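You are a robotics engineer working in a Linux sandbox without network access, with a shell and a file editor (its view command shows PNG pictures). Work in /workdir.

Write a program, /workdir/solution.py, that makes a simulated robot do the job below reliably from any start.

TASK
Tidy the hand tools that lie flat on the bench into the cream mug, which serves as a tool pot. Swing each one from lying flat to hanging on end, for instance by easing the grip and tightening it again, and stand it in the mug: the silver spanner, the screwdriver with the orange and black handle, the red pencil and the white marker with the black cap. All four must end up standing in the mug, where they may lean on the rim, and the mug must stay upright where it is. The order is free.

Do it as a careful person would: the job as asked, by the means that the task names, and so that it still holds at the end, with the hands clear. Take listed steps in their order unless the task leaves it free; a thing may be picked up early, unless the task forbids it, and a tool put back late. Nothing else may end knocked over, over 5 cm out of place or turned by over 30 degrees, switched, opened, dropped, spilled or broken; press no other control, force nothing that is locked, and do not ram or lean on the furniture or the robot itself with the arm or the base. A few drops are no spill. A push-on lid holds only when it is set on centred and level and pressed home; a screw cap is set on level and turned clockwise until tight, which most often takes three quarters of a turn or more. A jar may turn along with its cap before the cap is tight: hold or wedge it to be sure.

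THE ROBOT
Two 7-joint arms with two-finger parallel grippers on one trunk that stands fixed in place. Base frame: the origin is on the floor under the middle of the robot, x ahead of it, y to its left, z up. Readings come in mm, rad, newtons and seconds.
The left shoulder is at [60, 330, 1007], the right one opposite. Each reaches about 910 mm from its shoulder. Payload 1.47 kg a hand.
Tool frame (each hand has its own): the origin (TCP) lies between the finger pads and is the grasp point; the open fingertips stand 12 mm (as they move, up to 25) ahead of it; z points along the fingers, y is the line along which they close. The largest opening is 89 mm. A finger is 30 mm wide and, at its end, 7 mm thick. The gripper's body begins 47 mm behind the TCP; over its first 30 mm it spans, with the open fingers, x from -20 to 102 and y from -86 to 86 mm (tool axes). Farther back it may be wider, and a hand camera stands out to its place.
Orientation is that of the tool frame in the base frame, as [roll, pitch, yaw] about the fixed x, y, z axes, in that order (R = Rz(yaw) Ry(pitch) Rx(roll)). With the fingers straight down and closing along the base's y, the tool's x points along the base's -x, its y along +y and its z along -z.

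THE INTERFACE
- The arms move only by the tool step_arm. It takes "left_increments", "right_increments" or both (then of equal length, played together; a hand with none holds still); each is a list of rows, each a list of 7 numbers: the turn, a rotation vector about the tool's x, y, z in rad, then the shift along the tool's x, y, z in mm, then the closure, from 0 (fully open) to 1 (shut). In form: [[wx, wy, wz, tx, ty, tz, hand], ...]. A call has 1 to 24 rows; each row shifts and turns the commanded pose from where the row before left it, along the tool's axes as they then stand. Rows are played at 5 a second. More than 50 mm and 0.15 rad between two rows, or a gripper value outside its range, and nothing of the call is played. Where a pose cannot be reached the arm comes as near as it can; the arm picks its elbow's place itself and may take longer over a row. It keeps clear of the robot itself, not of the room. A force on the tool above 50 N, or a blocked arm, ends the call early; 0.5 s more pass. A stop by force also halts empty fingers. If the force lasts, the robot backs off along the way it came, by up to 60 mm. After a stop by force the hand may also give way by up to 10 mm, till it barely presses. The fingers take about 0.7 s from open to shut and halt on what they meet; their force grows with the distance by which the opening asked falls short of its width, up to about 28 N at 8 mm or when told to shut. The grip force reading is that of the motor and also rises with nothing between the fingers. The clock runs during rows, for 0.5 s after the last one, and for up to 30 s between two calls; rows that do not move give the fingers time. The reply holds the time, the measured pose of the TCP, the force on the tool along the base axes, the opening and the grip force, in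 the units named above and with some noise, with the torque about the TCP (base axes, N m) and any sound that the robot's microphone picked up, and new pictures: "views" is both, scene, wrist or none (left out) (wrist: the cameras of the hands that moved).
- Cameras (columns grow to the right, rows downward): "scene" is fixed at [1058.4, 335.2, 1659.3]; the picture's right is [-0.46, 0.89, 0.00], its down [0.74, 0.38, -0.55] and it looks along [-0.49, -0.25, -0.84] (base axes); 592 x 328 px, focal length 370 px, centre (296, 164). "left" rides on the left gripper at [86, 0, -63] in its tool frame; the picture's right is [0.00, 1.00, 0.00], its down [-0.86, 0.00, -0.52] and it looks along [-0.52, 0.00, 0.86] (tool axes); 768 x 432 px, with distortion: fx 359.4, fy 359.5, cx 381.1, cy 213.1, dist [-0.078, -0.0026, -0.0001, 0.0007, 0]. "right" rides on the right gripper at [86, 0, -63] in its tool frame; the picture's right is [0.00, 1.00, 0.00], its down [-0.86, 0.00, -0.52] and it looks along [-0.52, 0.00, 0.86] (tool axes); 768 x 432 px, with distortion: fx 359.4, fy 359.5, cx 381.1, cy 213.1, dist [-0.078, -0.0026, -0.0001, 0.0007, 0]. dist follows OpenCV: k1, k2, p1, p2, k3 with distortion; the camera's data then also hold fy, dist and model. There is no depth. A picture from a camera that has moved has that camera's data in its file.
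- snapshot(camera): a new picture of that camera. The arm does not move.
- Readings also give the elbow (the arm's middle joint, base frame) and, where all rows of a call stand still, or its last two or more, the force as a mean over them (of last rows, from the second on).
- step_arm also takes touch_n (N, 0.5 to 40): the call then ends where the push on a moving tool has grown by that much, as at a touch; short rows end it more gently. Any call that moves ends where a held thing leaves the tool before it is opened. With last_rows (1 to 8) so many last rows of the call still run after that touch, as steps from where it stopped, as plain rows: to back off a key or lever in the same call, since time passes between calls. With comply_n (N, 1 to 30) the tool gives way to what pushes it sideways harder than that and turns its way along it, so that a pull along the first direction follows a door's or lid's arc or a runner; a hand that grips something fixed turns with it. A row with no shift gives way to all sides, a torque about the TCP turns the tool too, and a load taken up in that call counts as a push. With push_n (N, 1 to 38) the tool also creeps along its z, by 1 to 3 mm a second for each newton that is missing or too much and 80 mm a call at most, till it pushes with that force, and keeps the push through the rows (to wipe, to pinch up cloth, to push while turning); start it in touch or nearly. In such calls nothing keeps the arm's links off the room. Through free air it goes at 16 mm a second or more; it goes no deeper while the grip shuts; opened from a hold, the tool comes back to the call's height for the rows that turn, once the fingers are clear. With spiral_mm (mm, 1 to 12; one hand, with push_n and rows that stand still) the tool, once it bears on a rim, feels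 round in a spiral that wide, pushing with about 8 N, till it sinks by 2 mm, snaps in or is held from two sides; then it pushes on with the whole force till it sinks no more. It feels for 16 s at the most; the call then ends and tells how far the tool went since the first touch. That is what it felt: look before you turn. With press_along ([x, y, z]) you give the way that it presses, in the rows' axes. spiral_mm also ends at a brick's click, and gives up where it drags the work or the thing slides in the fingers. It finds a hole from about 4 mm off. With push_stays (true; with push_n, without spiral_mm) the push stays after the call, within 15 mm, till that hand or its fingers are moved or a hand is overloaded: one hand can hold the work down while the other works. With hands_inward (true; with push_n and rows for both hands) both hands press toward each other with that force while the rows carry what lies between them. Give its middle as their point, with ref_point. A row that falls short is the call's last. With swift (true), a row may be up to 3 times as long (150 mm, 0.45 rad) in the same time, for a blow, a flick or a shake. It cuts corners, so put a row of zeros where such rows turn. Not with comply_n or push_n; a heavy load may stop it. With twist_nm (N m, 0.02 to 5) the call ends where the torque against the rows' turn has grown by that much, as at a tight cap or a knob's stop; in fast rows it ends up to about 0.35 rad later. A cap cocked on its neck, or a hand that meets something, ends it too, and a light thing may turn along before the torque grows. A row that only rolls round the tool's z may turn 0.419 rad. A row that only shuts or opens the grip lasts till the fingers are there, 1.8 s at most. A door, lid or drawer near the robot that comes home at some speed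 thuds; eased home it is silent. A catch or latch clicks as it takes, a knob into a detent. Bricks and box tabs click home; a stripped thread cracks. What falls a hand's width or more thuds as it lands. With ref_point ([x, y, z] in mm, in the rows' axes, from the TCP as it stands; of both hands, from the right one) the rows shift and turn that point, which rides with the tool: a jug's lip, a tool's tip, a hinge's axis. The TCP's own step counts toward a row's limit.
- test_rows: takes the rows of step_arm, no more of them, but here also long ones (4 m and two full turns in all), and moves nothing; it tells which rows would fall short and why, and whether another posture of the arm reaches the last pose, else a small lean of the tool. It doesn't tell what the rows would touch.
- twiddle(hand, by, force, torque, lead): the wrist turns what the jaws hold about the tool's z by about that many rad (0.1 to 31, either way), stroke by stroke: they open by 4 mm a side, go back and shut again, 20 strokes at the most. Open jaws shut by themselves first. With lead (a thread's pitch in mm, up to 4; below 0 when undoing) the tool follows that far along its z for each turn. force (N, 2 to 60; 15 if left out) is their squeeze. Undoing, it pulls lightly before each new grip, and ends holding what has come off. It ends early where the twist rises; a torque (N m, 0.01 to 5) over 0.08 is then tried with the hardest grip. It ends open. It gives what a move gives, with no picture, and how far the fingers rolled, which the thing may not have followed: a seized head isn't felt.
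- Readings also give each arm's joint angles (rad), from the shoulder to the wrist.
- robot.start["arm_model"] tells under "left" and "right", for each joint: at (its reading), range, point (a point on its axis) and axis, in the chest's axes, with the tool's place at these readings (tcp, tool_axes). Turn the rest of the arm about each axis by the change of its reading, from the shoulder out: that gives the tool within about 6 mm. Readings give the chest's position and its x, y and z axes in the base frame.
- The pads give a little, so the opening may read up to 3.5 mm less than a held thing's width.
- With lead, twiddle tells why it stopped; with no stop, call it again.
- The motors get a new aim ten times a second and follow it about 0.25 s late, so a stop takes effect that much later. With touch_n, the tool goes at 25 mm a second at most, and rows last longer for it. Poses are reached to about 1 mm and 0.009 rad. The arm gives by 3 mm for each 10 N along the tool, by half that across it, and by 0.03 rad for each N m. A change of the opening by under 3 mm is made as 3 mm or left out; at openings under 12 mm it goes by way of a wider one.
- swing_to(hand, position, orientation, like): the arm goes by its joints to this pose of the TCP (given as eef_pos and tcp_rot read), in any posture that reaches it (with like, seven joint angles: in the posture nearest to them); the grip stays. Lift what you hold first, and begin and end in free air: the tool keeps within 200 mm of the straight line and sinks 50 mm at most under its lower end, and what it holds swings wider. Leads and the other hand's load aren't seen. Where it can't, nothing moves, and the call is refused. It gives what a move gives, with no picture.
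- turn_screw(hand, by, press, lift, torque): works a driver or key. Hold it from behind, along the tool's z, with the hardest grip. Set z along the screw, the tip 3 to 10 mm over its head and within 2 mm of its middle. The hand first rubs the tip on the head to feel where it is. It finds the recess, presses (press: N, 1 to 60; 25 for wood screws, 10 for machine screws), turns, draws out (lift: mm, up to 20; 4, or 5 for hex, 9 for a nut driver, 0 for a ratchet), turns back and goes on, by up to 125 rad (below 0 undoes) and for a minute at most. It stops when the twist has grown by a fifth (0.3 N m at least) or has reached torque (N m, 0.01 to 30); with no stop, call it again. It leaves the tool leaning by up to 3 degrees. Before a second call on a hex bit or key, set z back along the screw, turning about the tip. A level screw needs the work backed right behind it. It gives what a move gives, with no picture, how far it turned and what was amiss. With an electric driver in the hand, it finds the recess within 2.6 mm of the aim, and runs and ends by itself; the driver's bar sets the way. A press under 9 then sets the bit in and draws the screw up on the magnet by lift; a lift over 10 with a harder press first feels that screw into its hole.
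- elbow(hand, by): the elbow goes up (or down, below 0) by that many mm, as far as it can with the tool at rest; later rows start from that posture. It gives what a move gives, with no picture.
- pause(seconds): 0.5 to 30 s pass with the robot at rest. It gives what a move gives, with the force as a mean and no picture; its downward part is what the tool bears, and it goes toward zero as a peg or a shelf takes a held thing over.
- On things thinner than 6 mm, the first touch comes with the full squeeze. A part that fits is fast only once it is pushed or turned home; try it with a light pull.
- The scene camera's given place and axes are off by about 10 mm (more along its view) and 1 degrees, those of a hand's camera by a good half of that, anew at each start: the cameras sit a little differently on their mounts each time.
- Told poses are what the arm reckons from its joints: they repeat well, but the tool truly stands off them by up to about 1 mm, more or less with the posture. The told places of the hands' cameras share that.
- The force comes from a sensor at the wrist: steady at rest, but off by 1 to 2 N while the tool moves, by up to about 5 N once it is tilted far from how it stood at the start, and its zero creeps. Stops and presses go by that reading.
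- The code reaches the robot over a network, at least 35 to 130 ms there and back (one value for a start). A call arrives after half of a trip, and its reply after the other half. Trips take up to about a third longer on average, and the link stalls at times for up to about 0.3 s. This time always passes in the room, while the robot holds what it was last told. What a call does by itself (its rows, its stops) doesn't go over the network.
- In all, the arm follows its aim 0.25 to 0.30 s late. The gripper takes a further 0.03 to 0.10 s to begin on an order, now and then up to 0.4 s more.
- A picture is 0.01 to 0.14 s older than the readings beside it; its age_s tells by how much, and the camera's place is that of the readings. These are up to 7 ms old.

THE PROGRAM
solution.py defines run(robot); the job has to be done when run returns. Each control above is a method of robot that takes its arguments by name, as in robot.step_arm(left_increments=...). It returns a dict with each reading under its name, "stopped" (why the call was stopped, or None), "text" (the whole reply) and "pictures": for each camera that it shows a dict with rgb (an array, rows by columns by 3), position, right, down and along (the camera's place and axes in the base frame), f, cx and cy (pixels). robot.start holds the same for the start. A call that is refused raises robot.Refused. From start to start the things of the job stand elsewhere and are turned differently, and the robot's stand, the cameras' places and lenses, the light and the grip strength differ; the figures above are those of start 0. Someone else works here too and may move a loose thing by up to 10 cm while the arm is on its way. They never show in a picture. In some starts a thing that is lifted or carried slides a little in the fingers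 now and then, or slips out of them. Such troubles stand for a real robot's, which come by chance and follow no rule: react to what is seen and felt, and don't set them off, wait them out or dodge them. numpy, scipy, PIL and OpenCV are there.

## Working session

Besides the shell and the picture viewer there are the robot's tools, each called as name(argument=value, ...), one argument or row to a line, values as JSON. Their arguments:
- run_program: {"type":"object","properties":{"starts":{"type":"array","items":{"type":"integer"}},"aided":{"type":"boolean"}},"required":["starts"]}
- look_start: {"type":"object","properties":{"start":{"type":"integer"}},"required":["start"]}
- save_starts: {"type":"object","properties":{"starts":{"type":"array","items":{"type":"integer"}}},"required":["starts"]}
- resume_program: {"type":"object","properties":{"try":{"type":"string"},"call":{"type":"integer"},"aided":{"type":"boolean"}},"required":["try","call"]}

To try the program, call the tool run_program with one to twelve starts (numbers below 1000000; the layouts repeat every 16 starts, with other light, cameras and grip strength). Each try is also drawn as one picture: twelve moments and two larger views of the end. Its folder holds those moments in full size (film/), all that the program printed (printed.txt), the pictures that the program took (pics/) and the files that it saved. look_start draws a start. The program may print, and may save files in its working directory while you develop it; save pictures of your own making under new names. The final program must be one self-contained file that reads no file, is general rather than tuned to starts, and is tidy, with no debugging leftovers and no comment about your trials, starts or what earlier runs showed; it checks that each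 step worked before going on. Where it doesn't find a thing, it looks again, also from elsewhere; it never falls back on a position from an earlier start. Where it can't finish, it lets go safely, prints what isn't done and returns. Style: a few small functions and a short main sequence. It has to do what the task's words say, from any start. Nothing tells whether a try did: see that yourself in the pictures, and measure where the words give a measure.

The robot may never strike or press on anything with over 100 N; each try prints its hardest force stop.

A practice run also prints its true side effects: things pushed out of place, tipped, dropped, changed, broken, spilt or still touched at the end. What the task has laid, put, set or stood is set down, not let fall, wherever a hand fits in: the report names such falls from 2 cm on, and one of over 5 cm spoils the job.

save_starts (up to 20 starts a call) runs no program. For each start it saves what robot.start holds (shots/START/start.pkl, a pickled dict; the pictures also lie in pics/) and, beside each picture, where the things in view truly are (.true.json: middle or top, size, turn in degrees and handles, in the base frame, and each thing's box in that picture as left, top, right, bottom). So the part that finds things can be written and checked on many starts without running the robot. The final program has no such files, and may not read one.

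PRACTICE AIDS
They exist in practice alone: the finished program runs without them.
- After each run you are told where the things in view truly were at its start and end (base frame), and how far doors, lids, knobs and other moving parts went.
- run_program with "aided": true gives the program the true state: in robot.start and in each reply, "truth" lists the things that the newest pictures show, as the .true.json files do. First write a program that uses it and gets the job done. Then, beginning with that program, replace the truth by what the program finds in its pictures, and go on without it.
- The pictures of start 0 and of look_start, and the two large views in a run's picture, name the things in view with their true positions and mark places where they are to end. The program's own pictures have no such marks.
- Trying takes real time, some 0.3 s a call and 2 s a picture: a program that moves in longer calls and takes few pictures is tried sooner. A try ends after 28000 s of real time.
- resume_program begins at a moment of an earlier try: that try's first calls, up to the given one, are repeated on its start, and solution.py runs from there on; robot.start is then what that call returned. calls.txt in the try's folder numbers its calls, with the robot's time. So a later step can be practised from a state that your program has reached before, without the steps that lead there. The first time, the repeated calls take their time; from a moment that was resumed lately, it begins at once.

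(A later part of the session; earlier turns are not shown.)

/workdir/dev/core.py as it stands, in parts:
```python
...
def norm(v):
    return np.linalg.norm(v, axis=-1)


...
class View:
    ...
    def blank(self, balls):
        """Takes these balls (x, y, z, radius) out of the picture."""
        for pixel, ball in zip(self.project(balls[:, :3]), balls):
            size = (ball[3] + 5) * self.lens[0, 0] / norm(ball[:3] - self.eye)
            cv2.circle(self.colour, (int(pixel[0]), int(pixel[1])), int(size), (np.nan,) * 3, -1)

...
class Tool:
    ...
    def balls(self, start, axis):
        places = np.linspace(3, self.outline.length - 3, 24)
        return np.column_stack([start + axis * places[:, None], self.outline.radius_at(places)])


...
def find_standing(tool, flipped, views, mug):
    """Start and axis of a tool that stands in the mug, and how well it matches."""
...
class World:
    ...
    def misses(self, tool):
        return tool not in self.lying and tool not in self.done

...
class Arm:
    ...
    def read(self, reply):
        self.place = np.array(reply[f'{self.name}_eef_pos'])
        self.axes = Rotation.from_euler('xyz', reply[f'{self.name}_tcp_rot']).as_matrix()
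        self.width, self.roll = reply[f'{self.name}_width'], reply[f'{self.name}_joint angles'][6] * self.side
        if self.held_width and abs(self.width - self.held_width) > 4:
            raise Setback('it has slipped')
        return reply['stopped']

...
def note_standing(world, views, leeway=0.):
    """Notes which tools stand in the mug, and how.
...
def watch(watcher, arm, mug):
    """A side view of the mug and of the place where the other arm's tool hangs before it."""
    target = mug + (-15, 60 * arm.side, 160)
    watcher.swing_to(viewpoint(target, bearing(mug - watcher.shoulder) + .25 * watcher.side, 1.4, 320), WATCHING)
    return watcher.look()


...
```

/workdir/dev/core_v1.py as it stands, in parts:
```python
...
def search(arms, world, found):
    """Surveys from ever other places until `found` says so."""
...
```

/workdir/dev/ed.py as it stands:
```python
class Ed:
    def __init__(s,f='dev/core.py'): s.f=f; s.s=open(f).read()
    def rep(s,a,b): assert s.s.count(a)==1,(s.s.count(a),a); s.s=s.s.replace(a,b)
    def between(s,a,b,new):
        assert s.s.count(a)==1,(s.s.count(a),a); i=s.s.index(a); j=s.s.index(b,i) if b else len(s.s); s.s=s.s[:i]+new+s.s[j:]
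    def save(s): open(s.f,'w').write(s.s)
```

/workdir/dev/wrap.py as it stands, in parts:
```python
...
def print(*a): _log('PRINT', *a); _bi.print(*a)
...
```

```bash
cd /workdir; python3 - <<'EOF'
import glob,re,collections,numpy as np
S=collections.defaultdict(list)
for f in sorted(glob.glob('runs/02[0-9]*/log.txt')):
    for l in open(f):
        m=re.search(r'find_standing (\w+) \[([^\]]*)\] (\d\.\d+).*err \[([^\]]*)\]',l)
        if m and np.linalg.norm(np.array(m[4].split(),float))>70: S[m[1]].append((float(m[3]),f.split('/')[1]))
for k,v in S.items(): print(k,len(v),sorted(v,reverse=True)[:8])
EOF
grep -E 'find_held spanner' runs/0{17,18,19,20,23,26}*/log.txt | awk '{for(i=1;i<=NF;i++) if($i=="reach") print $(i-1)}' | sort -n | uniq -c | head -20 | tr '\n' ' '; echo; grep -h PRINT runs/0{17,18,19,20,23,26}*/log.txt | cut -c18- | sort | uniq -c | sort -rn
```

```text
screwdriver 38 [(0.23, '023_start90'), (0.22, '023_start90'), (0.22, '023_start90'), (0.22, '023_start90'), (0.22, '023_start90'), (0.21, '023_start90'), (0.21, '023_start90'), (0.21, '023_start90')]
pencil 1 [(0.12, '023_start90')]
spanner 2 [(0.25, '026_start101'), (0.21, '026_start100')]
      1 0.23       3 0.24       4 0.25       7 0.26      11 0.27       8 0.28      16 0.29      17 0.30      29 0.31      30 0.32      19 0.33      14 0.34      10 0.35       7 0.36       4 0.37       3 0.38       4 0.39 
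     67 All four tools stand in the mug.
     27 spanner: it has slipped
     25 screwdriver: it has slipped
     18 screwdriver: a finger came down on something
     13 screwdriver: the fingers do not hold it
      8 pencil: it has slipped
      6 spanner: the fingers do not hold it
      6 spanner: it does not stay in one place
      4 pencil: the fingers do not hold it
      3 screwdriver: it is first moved to where the hand has room
      3 marker: it has slipped
      3 Not seen standing in the mug: spanner.
      2 Not seen standing in the mug: screwdriver.
      1 spanner: it is held too low to reach the bottom of the mug
      1 spanner: it does not go down in the mug
      1 screwdriver: it had landed on its butt
      1 screwdriver: it does not go down in the mug
      1 pencil: a finger came down on something
```

```bash
cd /workdir; cat > tmp/e.py <<'EOF'
import sys; sys.path.insert(0,'dev')
from ed import Ed
e=Ed()
e.between('def note_standing(','def watch(','''def note_standing(world, views, leeway):
    """Notes which tools stand in the mug, and how.

    The leeway grows each time the bench is searched in vain, and goes to the tools that were let go in the mug.
    One that was lost on the way is looked for here only after such a search, and must match all the better.
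    """
    lost = [tool for tool in world.flipped if leeway and world.misses(tool)]
    for tool in (tool for tool in TOOLS if tool in world.standing or tool in lost):
        pose, match = find_standing(tool, world.flipped[tool], views, world.mug)
        if match > tool.sure + (-leeway if tool in world.standing else .04):
            world.standing[tool] = pose
            world.done.add(tool)
            for view in views:
                view.blank(tool.balls(*pose))
        elif match < .13:
            world.done.discard(tool)


''')
e.save()
EOF
python3 tmp/e.py; awk 'length>120' dev/core.py; cat dev/core.py dev/wrap.py > solution.py; python3 -c "import ast;ast.parse(open('solution.py').read())"; python3 - <<'EOF'
import ast,re
src=open('/workdir/dev/core.py').read(); t=ast.parse(src)
names=[n.name for n in ast.walk(t) if isinstance(n,(ast.FunctionDef,ast.ClassDef))]+[x.id for n in t.body if isinstance(n,ast.Assign) for x in ast.walk(n.targets[0]) if isinstance(x,ast.Name)]
print('used once:',[n for n in names if len(re.findall(r'\b'+n+r'\b',src))<2])
for n in ast.walk(t):
    if isinstance(n,ast.FunctionDef):
        used={x.id for x in ast.walk(n) if isinstance(x,ast.Name) and isinstance(x.ctx,ast.Load)}
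        st={x.id for x in ast.walk(n) if isinstance(x,ast.Name) and isinstance(x.ctx,ast.Store)}|{a.arg for a in n.args.args}
        u=st-used-{'_','self'}
        if u: print(n.name,u)
print(sorted(((n.end_lineno-n.lineno+1,n.name) for n in ast.walk(t) if isinstance(n,ast.FunctionDef)),reverse=True)[:6])
EOF
```

```text
used once: ['run']
[(23, 'plan_slot'), (22, 'stand'), (22, 'reach_for'), (21, 'find_standing'), (21, 'calibrate'), (19, 'transfer')]
```

run_program(
  starts=[105,106,107,108,109,110,111,112,113,114,115,116],
  aided=true,
)

```text
start 105: the program ran to its end; ended at 346 s after 187 calls; force stops 0; side effects: none; picture: runs/027_start105/film.png
truly, at the start (base frame, mm): spanner middle [614.0, 204.0, 754.0], turned 83.0 degrees; mug middle [705.0, 111.0, 797.0], turned 99.0 degrees; cross screwdriver middle [562.0, -194.0, 765.0], turned 92.0 degrees; pencil middle [765.0, 353.0, 754.0], turned -132.0 degrees; whiteboard marker middle [677.0, -276.0, 759.0], turned -90.0 degrees; black marker cap middle [620.0, -276.0, 759.0], turned -90.0 degrees
truly, at the end (base frame, mm): spanner middle [699.0, 124.0, 843.0], turned -74.0 degrees; mug middle [705.0, 110.0, 797.0], turned 99.0 degrees; cross screwdriver middle [693.0, 80.0, 858.0], turned -100.0 degrees; pencil middle [676.0, 94.0, 842.0], turned -130.0 degrees; whiteboard marker middle [723.0, 97.0, 834.0], turned 39.0 degrees
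truly, parts that move: home key slides from 0 (shut) to 2 (open) mm: -0 at the start, -0 to -0 on the way, -0 at the end; tilt down key slides from 0 (shut) to 2 (open) mm: -0 at the start, -0 to -0 on the way, -0 at the end; shutter key slides from 0 (shut) to 2 (open) mm: -0 at the start, -0 to -0 on the way, -0 at the end; elbow down key slides from 0 (shut) to 2 (open) mm: -0 at the start, -0 to -0 on the way, -0 at the end; tilt up key slides from 0 (shut) to 2 (open) mm: -0 at the start, -0 to -0 on the way, -0 at the end; lift down key slides from 0 (shut) to 2 (open) mm: -0 at the start, -0 to -0 on the way, -0 at the end; elbow up key slides from 0 (shut) to 2 (open) mm: -0 at the start, -0 to -0 on the way, -0 at the end; pan right key slides from 0 (shut) to 2 (open) mm: -0 at the start, -0 to -0 on the way, -0 at the end
spanner: the fingers do not hold it
All four tools stand in the mug.

start 106: the program ran to its end; ended at 443 s after 231 calls; force stops 0; side effects: none; picture: runs/027_start106/film.png
truly, at the start (base frame, mm): spanner middle [521.0, 305.0, 754.0], turned -98.0 degrees; mug middle [628.0, 187.0, 797.0], turned 161.0 degrees; cross screwdriver middle [480.0, -96.0, 765.0], turned -104.0 degrees; pencil middle [687.0, 407.0, 754.0], turned 34.0 degrees; whiteboard marker middle [627.0, -176.0, 759.0], turned -90.0 degrees; black marker cap middle [570.0, -176.0, 759.0], turned -90.0 degrees
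truly, at the end (base frame, mm): spanner middle [633.0, 211.0, 843.0], turned -70.0 degrees; mug middle [628.0, 187.0, 797.0], turned 161.0 degrees; cross screwdriver middle [640.0, 165.0, 858.0], turned -79.0 degrees; pencil middle [620.0, 164.0, 838.0], turned -89.0 degrees; whiteboard marker middle [667.0, 186.0, 834.0], turned 52.0 degrees; black marker cap middle [666.0, 187.0, 777.0], turned 52.0 degrees
truly, parts that move: home key slides from 0 (shut) to 2 (open) mm: -0 at the start, -0 to -0 on the way, -0 at the end; shutter key slides from 0 (shut) to 2 (open) mm: -0 at the start, -0 to -0 on the way, -0 at the end; tilt down key slides from 0 (shut) to 2 (open) mm: -0 at the start, -0 to -0 on the way, -0 at the end; tilt up key slides from 0 (shut) to 2 (open) mm: -0 at the start, -0 to -0 on the way, -0 at the end; elbow down key slides from 0 (shut) to 2 (open) mm: -0 at the start, -0 to -0 on the way, -0 at the end; lens focus ring turns from 0 (shut) to 120 (open) degrees: 0 at the start, 0 to 0 on the way, 0 at the end; camera head turns from 0 (shut) to 40 (open) degrees: 0 at the start, 0 to 0 on the way, 0 at the end; parts scale tare button slides from 0 (shut) to 2 (open) mm: -0 at the start, -0 to -0 on the way, -0 at the end
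screwdriver: it has slipped
pencil: it has slipped
All four tools stand in the mug.

start 107: the program ran to its end; ended at 526 s after 282 calls; force stops 0; side effects: none; picture: runs/027_start107/film.png
truly, at the start (base frame, mm): spanner middle [576.0, 313.0, 754.0], turned 104.0 degrees; mug middle [640.0, 39.0, 797.0], turned -114.0 degrees; cross screwdriver middle [493.0, -148.0, 765.0], turned 87.0 degrees; pencil middle [620.0, 176.0, 754.0], turned -15.0 degrees; whiteboard marker middle [627.0, -276.0, 759.0], turned -90.0 degrees
truly, at the end (base frame, mm): spanner middle [637.0, 87.0, 844.0], turned -82.0 degrees; mug middle [640.0, 39.0, 797.0], turned -114.0 degrees; cross screwdriver middle [640.0, 41.0, 858.0], turned -100.0 degrees; pencil middle [622.0, 38.0, 838.0], turned -86.0 degrees; whiteboard marker middle [665.0, 64.0, 834.0], turned 34.0 degrees
truly, parts that move: home key slides from 0 (shut) to 2 (open) mm: -0 at the start, -0 to -0 on the way, -0 at the end; tilt down key slides from 0 (shut) to 2 (open) mm: -0 at the start, -0 to -0 on the way, -0 at the end; shutter key slides from 0 (shut) to 2 (open) mm: -0 at the start, -0 to -0 on the way, -0 at the end; elbow down key slides from 0 (shut) to 2 (open) mm: -0 at the start, -0 to -0 on the way, -0 at the end; tilt up key slides from 0 (shut) to 2 (open) mm: -0 at the start, -0 to -0 on the way, -0 at the end; elbow up key slides from 0 (shut) to 2 (open) mm: -0 at the start, -0 to -0 on the way, -0 at the end; lift down key slides from 0 (shut) to 2 (open) mm: -0 at the start, -0 to -0 on the way, -0 at the end; lens focus ring turns from 0 (shut) to 120 (open) degrees: 0 at the start, 0 to 0 on the way, 0 at the end
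screwdriver: the fingers do not hold it
screwdriver: it has slipped
pencil: it has slipped
All four tools stand in the mug.

start 108: the program ran to its end; ended at 717 s after 422 calls; force stops 0; side effects: none; picture: runs/027_start108/film.png
truly, at the start (base frame, mm): spanner middle [487.0, 394.0, 754.0], turned 102.0 degrees; mug middle [618.0, 51.0, 797.0], turned 14.0 degrees; cross screwdriver middle [540.0, -150.0, 765.0], turned -90.0 degrees; pencil middle [664.0, 419.0, 754.0], turned 108.0 degrees; whiteboard marker middle [627.0, -176.0, 759.0], turned -90.0 degrees; black marker cap middle [570.0, -176.0, 759.0], turned -90.0 degrees; short printed finger link middle [775.0, 305.0, 754.0], turned -114.0 degrees
truly, at the end (base frame, mm): spanner middle [594.0, 78.0, 842.0], turned -68.0 degrees; mug middle [618.0, 51.0, 797.0], turned 14.0 degrees; cross screwdriver middle [594.0, 31.0, 858.0], turned 173.0 degrees; pencil middle [582.0, 28.0, 833.0], turned 95.0 degrees; whiteboard marker middle [624.0, 54.0, 834.0], turned 23.0 degrees
truly, parts that move: home key slides from 0 (shut) to 2 (open) mm: -0 at the start, -0 to -0 on the way, -0 at the end; shutter key slides from 0 (shut) to 2 (open) mm: -0 at the start, -0 to -0 on the way, -0 at the end; tilt down key slides from 0 (shut) to 2 (open) mm: -0 at the start, -0 to -0 on the way, -0 at the end; tilt up key slides from 0 (shut) to 2 (open) mm: -0 at the start, -0 to -0 on the way, -0 at the end; elbow down key slides from 0 (shut) to 2 (open) mm: -0 at the start, -0 to -0 on the way, -0 at the end; parts scale tare button slides from 0 (shut) to 2 (open) mm: -0 at the start, -0 to -0 on the way, -0 at the end; tight bore of the green idler wheel slides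 from 0 (shut) to 5 (open) mm: 0 at the start, 0 to 0 on the way, 0 at the end; lens focus ring turns from 0 (shut) to 120 (open) degrees: 0 at the start, 0 to 0 on the way, 0 at the end
screwdriver: it has slipped
screwdriver: it has slipped
screwdriver: the fingers do not hold it
screwdriver: it has slipped
screwdriver: it has slipped
spanner: the fingers do not hold it
spanner: it has slipped
All four tools stand in the mug.

start 109: the program ran to its end; ended at 317 s after 167 calls; force stops 0; side effects: none; picture: runs/027_start109/film.png
truly, at the start (base frame, mm): spanner middle [565.0, 400.0, 754.0], turned -92.0 degrees; mug middle [617.0, 122.0, 797.0], turned -59.0 degrees; cross screwdriver middle [540.0, -200.0, 765.0], turned -90.0 degrees; pencil middle [674.0, 296.0, 754.0], turned 58.0 degrees; whiteboard marker middle [627.0, -226.0, 759.0], turned -90.0 degrees; black marker cap middle [570.0, -226.0, 759.0], turned -90.0 degrees
truly, at the end (base frame, mm): spanner middle [599.0, 169.0, 843.0], turned -81.0 degrees; mug middle [617.0, 122.0, 797.0], turned -59.0 degrees; cross screwdriver middle [603.0, 122.0, 858.0], turned -92.0 degrees; pencil middle [586.0, 118.0, 837.0], turned -83.0 degrees; whiteboard marker middle [628.0, 144.0, 834.0], turned 42.0 degrees; black marker cap middle [627.0, 145.0, 777.0], turned 42.0 degrees
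truly, parts that move: home key slides from 0 (shut) to 2 (open) mm: -0 at the start, -0 to -0 on the way, -0 at the end; shutter key slides from 0 (shut) to 2 (open) mm: -0 at the start, -0 to -0 on the way, -0 at the end; tilt down key slides from 0 (shut) to 2 (open) mm: -0 at the start, -0 to -0 on the way, -0 at the end; tilt up key slides from 0 (shut) to 2 (open) mm: -0 at the start, -0 to -0 on the way, -0 at the end; elbow down key slides from 0 (shut) to 2 (open) mm: -0 at the start, -0 to -0 on the way, -0 at the end; elbow up key slides from 0 (shut) to 2 (open) mm: -0 at the start, -0 to -0 on the way, -0 at the end; lens focus ring turns from 0 (shut) to 120 (open) degrees: 0 at the start, 0 to 0 on the way, 0 at the end; camera head turns from 0 (shut) to 40 (open) degrees: 0 at the start, 0 to 0 on the way, 0 at the end
All four tools stand in the mug.

start 110: the program ran to its end; ended at 339 s after 166 calls; force stops 0; side effects: none; picture: runs/027_start110/film.png
truly, at the start (base frame, mm): spanner middle [556.0, 321.0, 754.0], turned -76.0 degrees; mug middle [662.0, 52.0, 797.0], turned -80.0 degrees; cross screwdriver middle [590.0, -150.0, 765.0], turned -90.0 degrees; pencil middle [690.0, 430.0, 754.0], turned -131.0 degrees; whiteboard marker middle [677.0, -176.0, 759.0], turned -90.0 degrees; black marker cap middle [620.0, -175.0, 759.0], turned -90.0 degrees
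truly, at the end (base frame, mm): spanner middle [650.0, 101.0, 843.0], turned -58.0 degrees; mug middle [662.0, 52.0, 797.0], turned -80.0 degrees; cross screwdriver middle [650.0, 51.0, 858.0], turned -105.0 degrees; pencil middle [634.0, 56.0, 835.0], turned 84.0 degrees; whiteboard marker middle [676.0, 78.0, 834.0], turned 38.0 degrees
truly, parts that move: home key slides from 0 (shut) to 2 (open) mm: -0 at the start, -0 to -0 on the way, -0 at the end; shutter key slides from 0 (shut) to 2 (open) mm: -0 at the start, -0 to -0 on the way, -0 at the end; tilt down key slides from 0 (shut) to 2 (open) mm: -0 at the start, -0 to -0 on the way, -0 at the end; tilt up key slides from 0 (shut) to 2 (open) mm: -0 at the start, -0 to -0 on the way, -0 at the end; elbow down key slides from 0 (shut) to 2 (open) mm: -0 at the start, -0 to -0 on the way, -0 at the end; parts scale tare button slides from 0 (shut) to 2 (open) mm: -0 at the start, -0 to -0 on the way, -0 at the end; tight bore of the green idler wheel slides from 0 (shut) to 5 (open) mm: 0 at the start, 0 to 0 on the way, 0 at the end; lens focus ring turns from 0 (shut) to 120 (open) degrees: 0 at the start, 0 to 0 on the way, 0 at the end
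All four tools stand in the mug.

start 111: the program ran to its end; ended at 362 s after 194 calls; force stops 0; side effects: none; picture: runs/027_start111/film.png
truly, at the start (base frame, mm): spanner middle [603.0, 211.0, 754.0], turned 163.0 degrees; mug middle [647.0, -52.0, 797.0], turned -126.0 degrees; cross screwdriver middle [598.0, -194.0, 765.0], turned -6.0 degrees; pencil middle [773.0, 146.0, 754.0], turned 5.0 degrees; whiteboard marker middle [677.0, -276.0, 759.0], turned -90.0 degrees
truly, at the end (base frame, mm): spanner middle [637.0, -42.0, 831.0], turned 45.0 degrees; mug middle [646.0, -52.0, 797.0], turned -126.0 degrees; cross screwdriver middle [666.0, -61.0, 857.0], turned -33.0 degrees; pencil middle [639.0, -55.0, 831.0], turned 91.0 degrees; whiteboard marker middle [674.0, -38.0, 835.0], turned 47.0 degrees
truly, parts that move: home key slides from 0 (shut) to 2 (open) mm: -0 at the start, -0 to -0 on the way, -0 at the end; tilt down key slides from 0 (shut) to 2 (open) mm: -0 at the start, -0 to -0 on the way, -0 at the end; shutter key slides from 0 (shut) to 2 (open) mm: -0 at the start, -0 to -0 on the way, -0 at the end; elbow down key slides from 0 (shut) to 2 (open) mm: -0 at the start, -0 to -0 on the way, -0 at the end; tilt up key slides from 0 (shut) to 2 (open) mm: -0 at the start, -0 to -0 on the way, -0 at the end; lift down key slides from 0 (shut) to 2 (open) mm: -0 at the start, -0 to -0 on the way, -0 at the end; elbow up key slides from 0 (shut) to 2 (open) mm: -0 at the start, -0 to -0 on the way, -0 at the end; parts scale tare button slides from 0 (shut) to 2 (open) mm: -0 at the start, -0 to -0 on the way, -0 at the end
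screwdriver: the fingers do not hold it
All four tools stand in the mug.

start 112: the program ran to its end; ended at 371 s after 184 calls; force stops 0; side effects: none; picture: runs/027_start112/film.png
truly, at the start (base frame, mm): spanner middle [638.0, 392.0, 754.0], turned -88.0 degrees; mug middle [688.0, 95.0, 797.0], turned 77.0 degrees; cross screwdriver middle [612.0, -47.0, 765.0], turned -16.0 degrees; pencil middle [747.0, 392.0, 754.0], turned -89.0 degrees; whiteboard marker middle [677.0, -176.0, 759.0], turned -90.0 degrees
truly, at the end (base frame, mm): spanner middle [676.0, 109.0, 843.0], turned -72.0 degrees; mug middle [688.0, 95.0, 797.0], turned 77.0 degrees; cross screwdriver middle [674.0, 61.0, 858.0], turned -71.0 degrees; pencil middle [653.0, 72.0, 842.0], turned -125.0 degrees; whiteboard marker middle [703.0, 84.0, 834.0], turned 42.0 degrees
truly, parts that move: home key slides from 0 (shut) to 2 (open) mm: -0 at the start, -0 to -0 on the way, -0 at the end; shutter key slides from 0 (shut) to 2 (open) mm: -0 at the start, -0 to -0 on the way, -0 at the end; tilt down key slides from 0 (shut) to 2 (open) mm: -0 at the start, -0 to -0 on the way, -0 at the end; tilt up key slides from 0 (shut) to 2 (open) mm: -0 at the start, -0 to -0 on the way, -0 at the end; elbow down key slides from 0 (shut) to 2 (open) mm: -0 at the start, -0 to -0 on the way, -0 at the end; parts scale tare button slides from 0 (shut) to 2 (open) mm: -0 at the start, -0 to -0 on the way, -0 at the end; tight bore of the green idler wheel slides from 0 (shut) to 5 (open) mm: 0 at the start, 0 to 0 on the way, 0 at the end; lens focus ring turns from 0 (shut) to 120 (open) degrees: 0 at the start, 0 to 0 on the way, 0 at the end
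screwdriver: the fingers do not hold it
All four tools stand in the mug.

start 113: the program ran to its end; ended at 312 s after 165 calls; force stops 0; side effects: none; picture: runs/027_start113/film.png
truly, at the start (base frame, mm): spanner middle [656.0, 217.0, 754.0], turned 166.0 degrees; mug middle [672.0, 90.0, 797.0], turned 116.0 degrees; cross screwdriver middle [590.0, -200.0, 765.0], turned -90.0 degrees; pencil middle [731.0, 406.0, 754.0], turned -136.0 degrees; whiteboard marker middle [677.0, -226.0, 759.0], turned -90.0 degrees; black marker cap middle [620.0, -226.0, 759.0], turned -90.0 degrees
truly, at the end (base frame, mm): spanner middle [670.0, 105.0, 843.0], turned -77.0 degrees; mug middle [672.0, 90.0, 797.0], turned 116.0 degrees; cross screwdriver middle [674.0, 59.0, 858.0], turned -99.0 degrees; pencil middle [656.0, 57.0, 836.0], turned -88.0 degrees; whiteboard marker middle [700.0, 81.0, 834.0], turned 34.0 degrees
truly, parts that move: home key slides from 0 (shut) to 2 (open) mm: -0 at the start, -0 to -0 on the way, -0 at the end; tilt down key slides from 0 (shut) to 2 (open) mm: -0 at the start, -0 to -0 on the way, -0 at the end; shutter key slides from 0 (shut) to 2 (open) mm: -0 at the start, -0 to -0 on the way, -0 at the end; elbow down key slides from 0 (shut) to 2 (open) mm: -0 at the start, -0 to -0 on the way, -0 at the end; tilt up key slides from 0 (shut) to 2 (open) mm: -0 at the start, -0 to -0 on the way, -0 at the end; elbow up key slides from 0 (shut) to 2 (open) mm: -0 at the start, -0 to -0 on the way, -0 at the end; lift down key slides from 0 (shut) to 2 (open) mm: -0 at the start, -0 to -0 on the way, -0 at the end; tight bore of the green idler wheel slides from 0 (shut) to 5 (open) mm: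 0 at the start, 0 to 0 on the way, 0 at the end
All four tools stand in the mug.

start 114: the program ran to its end; ended at 353 s after 188 calls; force stops 0; side effects: none; picture: runs/027_start114/film.png
truly, at the start (base frame, mm): spanner middle [560.0, 150.0, 754.0], turned -98.0 degrees; mug middle [684.0, 54.0, 797.0], turned 159.0 degrees; cross screwdriver middle [587.0, -146.0, 765.0], turned 165.0 degrees; pencil middle [658.0, 294.0, 754.0], turned -118.0 degrees; whiteboard marker middle [677.0, -226.0, 759.0], turned -90.0 degrees; black marker cap middle [620.0, -226.0, 759.0], turned -90.0 degrees
truly, at the end (base frame, mm): spanner middle [723.0, 44.0, 832.0], turned -37.0 degrees; mug middle [684.0, 54.0, 797.0], turned 159.0 degrees; cross screwdriver middle [692.0, 31.0, 858.0], turned -116.0 degrees; pencil middle [675.0, 32.0, 837.0], turned -92.0 degrees; whiteboard marker middle [717.0, 30.0, 833.0], turned 36.0 degrees
truly, parts that move: home key slides from 0 (shut) to 2 (open) mm: -0 at the start, -0 to -0 on the way, -0 at the end; tilt down key slides from 0 (shut) to 2 (open) mm: -0 at the start, -0 to -0 on the way, -0 at the end; shutter key slides from 0 (shut) to 2 (open) mm: -0 at the start, -0 to -0 on the way, -0 at the end; elbow down key slides from 0 (shut) to 2 (open) mm: -0 at the start, -0 to -0 on the way, -0 at the end; tilt up key slides from 0 (shut) to 2 (open) mm: -0 at the start, -0 to -0 on the way, -0 at the end; elbow up key slides from 0 (shut) to 2 (open) mm: -0 at the start, -0 to -0 on the way, -0 at the end; lift down key slides from 0 (shut) to 2 (open) mm: -0 at the start, -0 to -0 on the way, -0 at the end; parts scale tare button slides from 0 (shut) to 2 (open) mm: -0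 at the start, -0 to -0 on the way, -0 at the end
spanner: the fingers do not hold it
All four tools stand in the mug.

start 115: the program ran to its end; ended at 311 s after 162 calls; force stops 0; side effects: none; picture: runs/027_start115/film.png
truly, at the start (base frame, mm): spanner middle [408.0, 231.0, 754.0], turned 41.0 degrees; mug middle [511.0, 23.0, 797.0], turned -51.0 degrees; cross screwdriver middle [404.0, -171.0, 765.0], turned -84.0 degrees; pencil middle [566.0, 359.0, 754.0], turned -96.0 degrees; whiteboard marker middle [527.0, -276.0, 759.0], turned -90.0 degrees; black marker cap middle [470.0, -276.0, 759.0], turned -90.0 degrees; thumb nut middle [650.0, 60.0, 764.0], turned -63.0 degrees; short printed finger link middle [675.0, 205.0, 754.0], turned -114.0 degrees; clamp plate middle [650.0, 60.0, 762.0], turned -63.0 degrees; long printed finger link middle [715.0, 235.0, 754.0], turned -38.0 degrees; toothed pulley middle [725.0, 105.0, 758.0], turned -90.0 degrees
truly, at the end (base frame, mm): spanner middle [492.0, 69.0, 843.0], turned -79.0 degrees; mug middle [511.0, 23.0, 797.0], turned -51.0 degrees; cross screwdriver middle [492.0, 24.0, 858.0], turned -93.0 degrees; pencil middle [474.0, 21.0, 838.0], turned -88.0 degrees; whiteboard marker middle [520.0, 46.0, 834.0], turned 43.0 degrees; parts scale tare button middle [639.0, -415.0, 769.0], slid to -0.0 (shut 0.0, open 2.0); elbow down key middle [647.0, 510.0, 778.0], slid to -0.0 (shut 0.0, open 2.0); shutter key middle [681.0, 454.0, 778.0], slid to -0.0 (shut 0.0, open 2.0); black marker cap middle [519.0, 47.0, 777.0], turned 43.0 degrees
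truly, parts that move: parts scale tare button slides from 0 (shut) to 2 (open) mm: -0 at the start, -0 to -0 on the way, -0 at the end; home key slides from 0 (shut) to 2 (open) mm: -0 at the start, -0 to -0 on the way, -0 at the end; shutter key slides from 0 (shut) to 2 (open) mm: -0 at the start, -0 to -0 on the way, -0 at the end; tilt down key slides from 0 (shut) to 2 (open) mm: -0 at the start, -0 to -0 on the way, -0 at the end; tilt up key slides from 0 (shut) to 2 (open) mm: -0 at the start, -0 to -0 on the way, -0 at the end; elbow down key slides from 0 (shut) to 2 (open) mm: -0 at the start, -0 to -0 on the way, -0 at the end; elbow up key slides from 0 (shut) to 2 (open) mm: -0 at the start, -0 to -0 on the way, -0 at the end; lift down key slides from 0 (shut) to 2 (open) mm: -0 at the start, -0 to -0 on the way, -0 at the end
All four tools stand in the mug.

start 116: the program ran to its end; ended at 380 s after 205 calls; force stops 0; side effects: none; picture: runs/027_start116/film.png
truly, at the start (base frame, mm): spanner middle [624.0, 231.0, 754.0], turned 167.0 degrees; mug middle [697.0, 7.0, 797.0], turned -92.0 degrees; cross screwdriver middle [541.0, -219.0, 765.0], turned -90.0 degrees; pencil middle [685.0, 395.0, 754.0], turned -67.0 degrees; whiteboard marker middle [677.0, -226.0, 759.0], turned -90.0 degrees
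truly, at the end (base frame, mm): spanner middle [677.0, 23.0, 833.0], turned 26.0 degrees; mug middle [697.0, 7.0, 797.0], turned -92.0 degrees; cross screwdriver middle [690.0, 4.0, 859.0], turned -81.0 degrees; pencil middle [672.0, 9.0, 838.0], turned -91.0 degrees; whiteboard marker middle [713.0, 6.0, 834.0], turned 38.0 degrees
truly, parts that move: home key slides from 0 (shut) to 2 (open) mm: -0 at the start, -0 to -0 on the way, -0 at the end; tilt down key slides from 0 (shut) to 2 (open) mm: -0 at the start, -0 to -0 on the way, -0 at the end; shutter key slides from 0 (shut) to 2 (open) mm: -0 at the start, -0 to -0 on the way, -0 at the end; elbow down key slides from 0 (shut) to 2 (open) mm: -0 at the start, -0 to -0 on the way, -0 at the end; tilt up key slides from 0 (shut) to 2 (open) mm: -0 at the start, -0 to -0 on the way, -0 at the end; elbow up key slides from 0 (shut) to 2 (open) mm: -0 at the start, -0 to -0 on the way, -0 at the end; lift down key slides from 0 (shut) to 2 (open) mm: -0 at the start, -0 to -0 on the way, -0 at the end; parts scale tare button slides from 0 (shut) to 2 (open) mm: -0 at the start, -0 to -0 on the way, -0 at the end
All four tools stand in the mug.
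```

```bash
cd /workdir; cp dev/core.py dev/core_v8.py; cp dev/core.py solution.py; grep -nE 'truth|open\(|pickle|import |print\(' solution.py; wc -l solution.py
```

```text
7:from dataclasses import dataclass, field, replace
8:from itertools import combinations, product
10:import cv2
11:import numpy as np
12:from scipy.optimize import least_squares
13:from scipy.spatial.transform import Rotation
1005:            print(f'{tool.name}: {trouble}')
1020:    print(f'Not seen standing in the mug: {", ".join(undone)}.' if undone else 'All four tools stand in the mug.')
1020 solution.py
```

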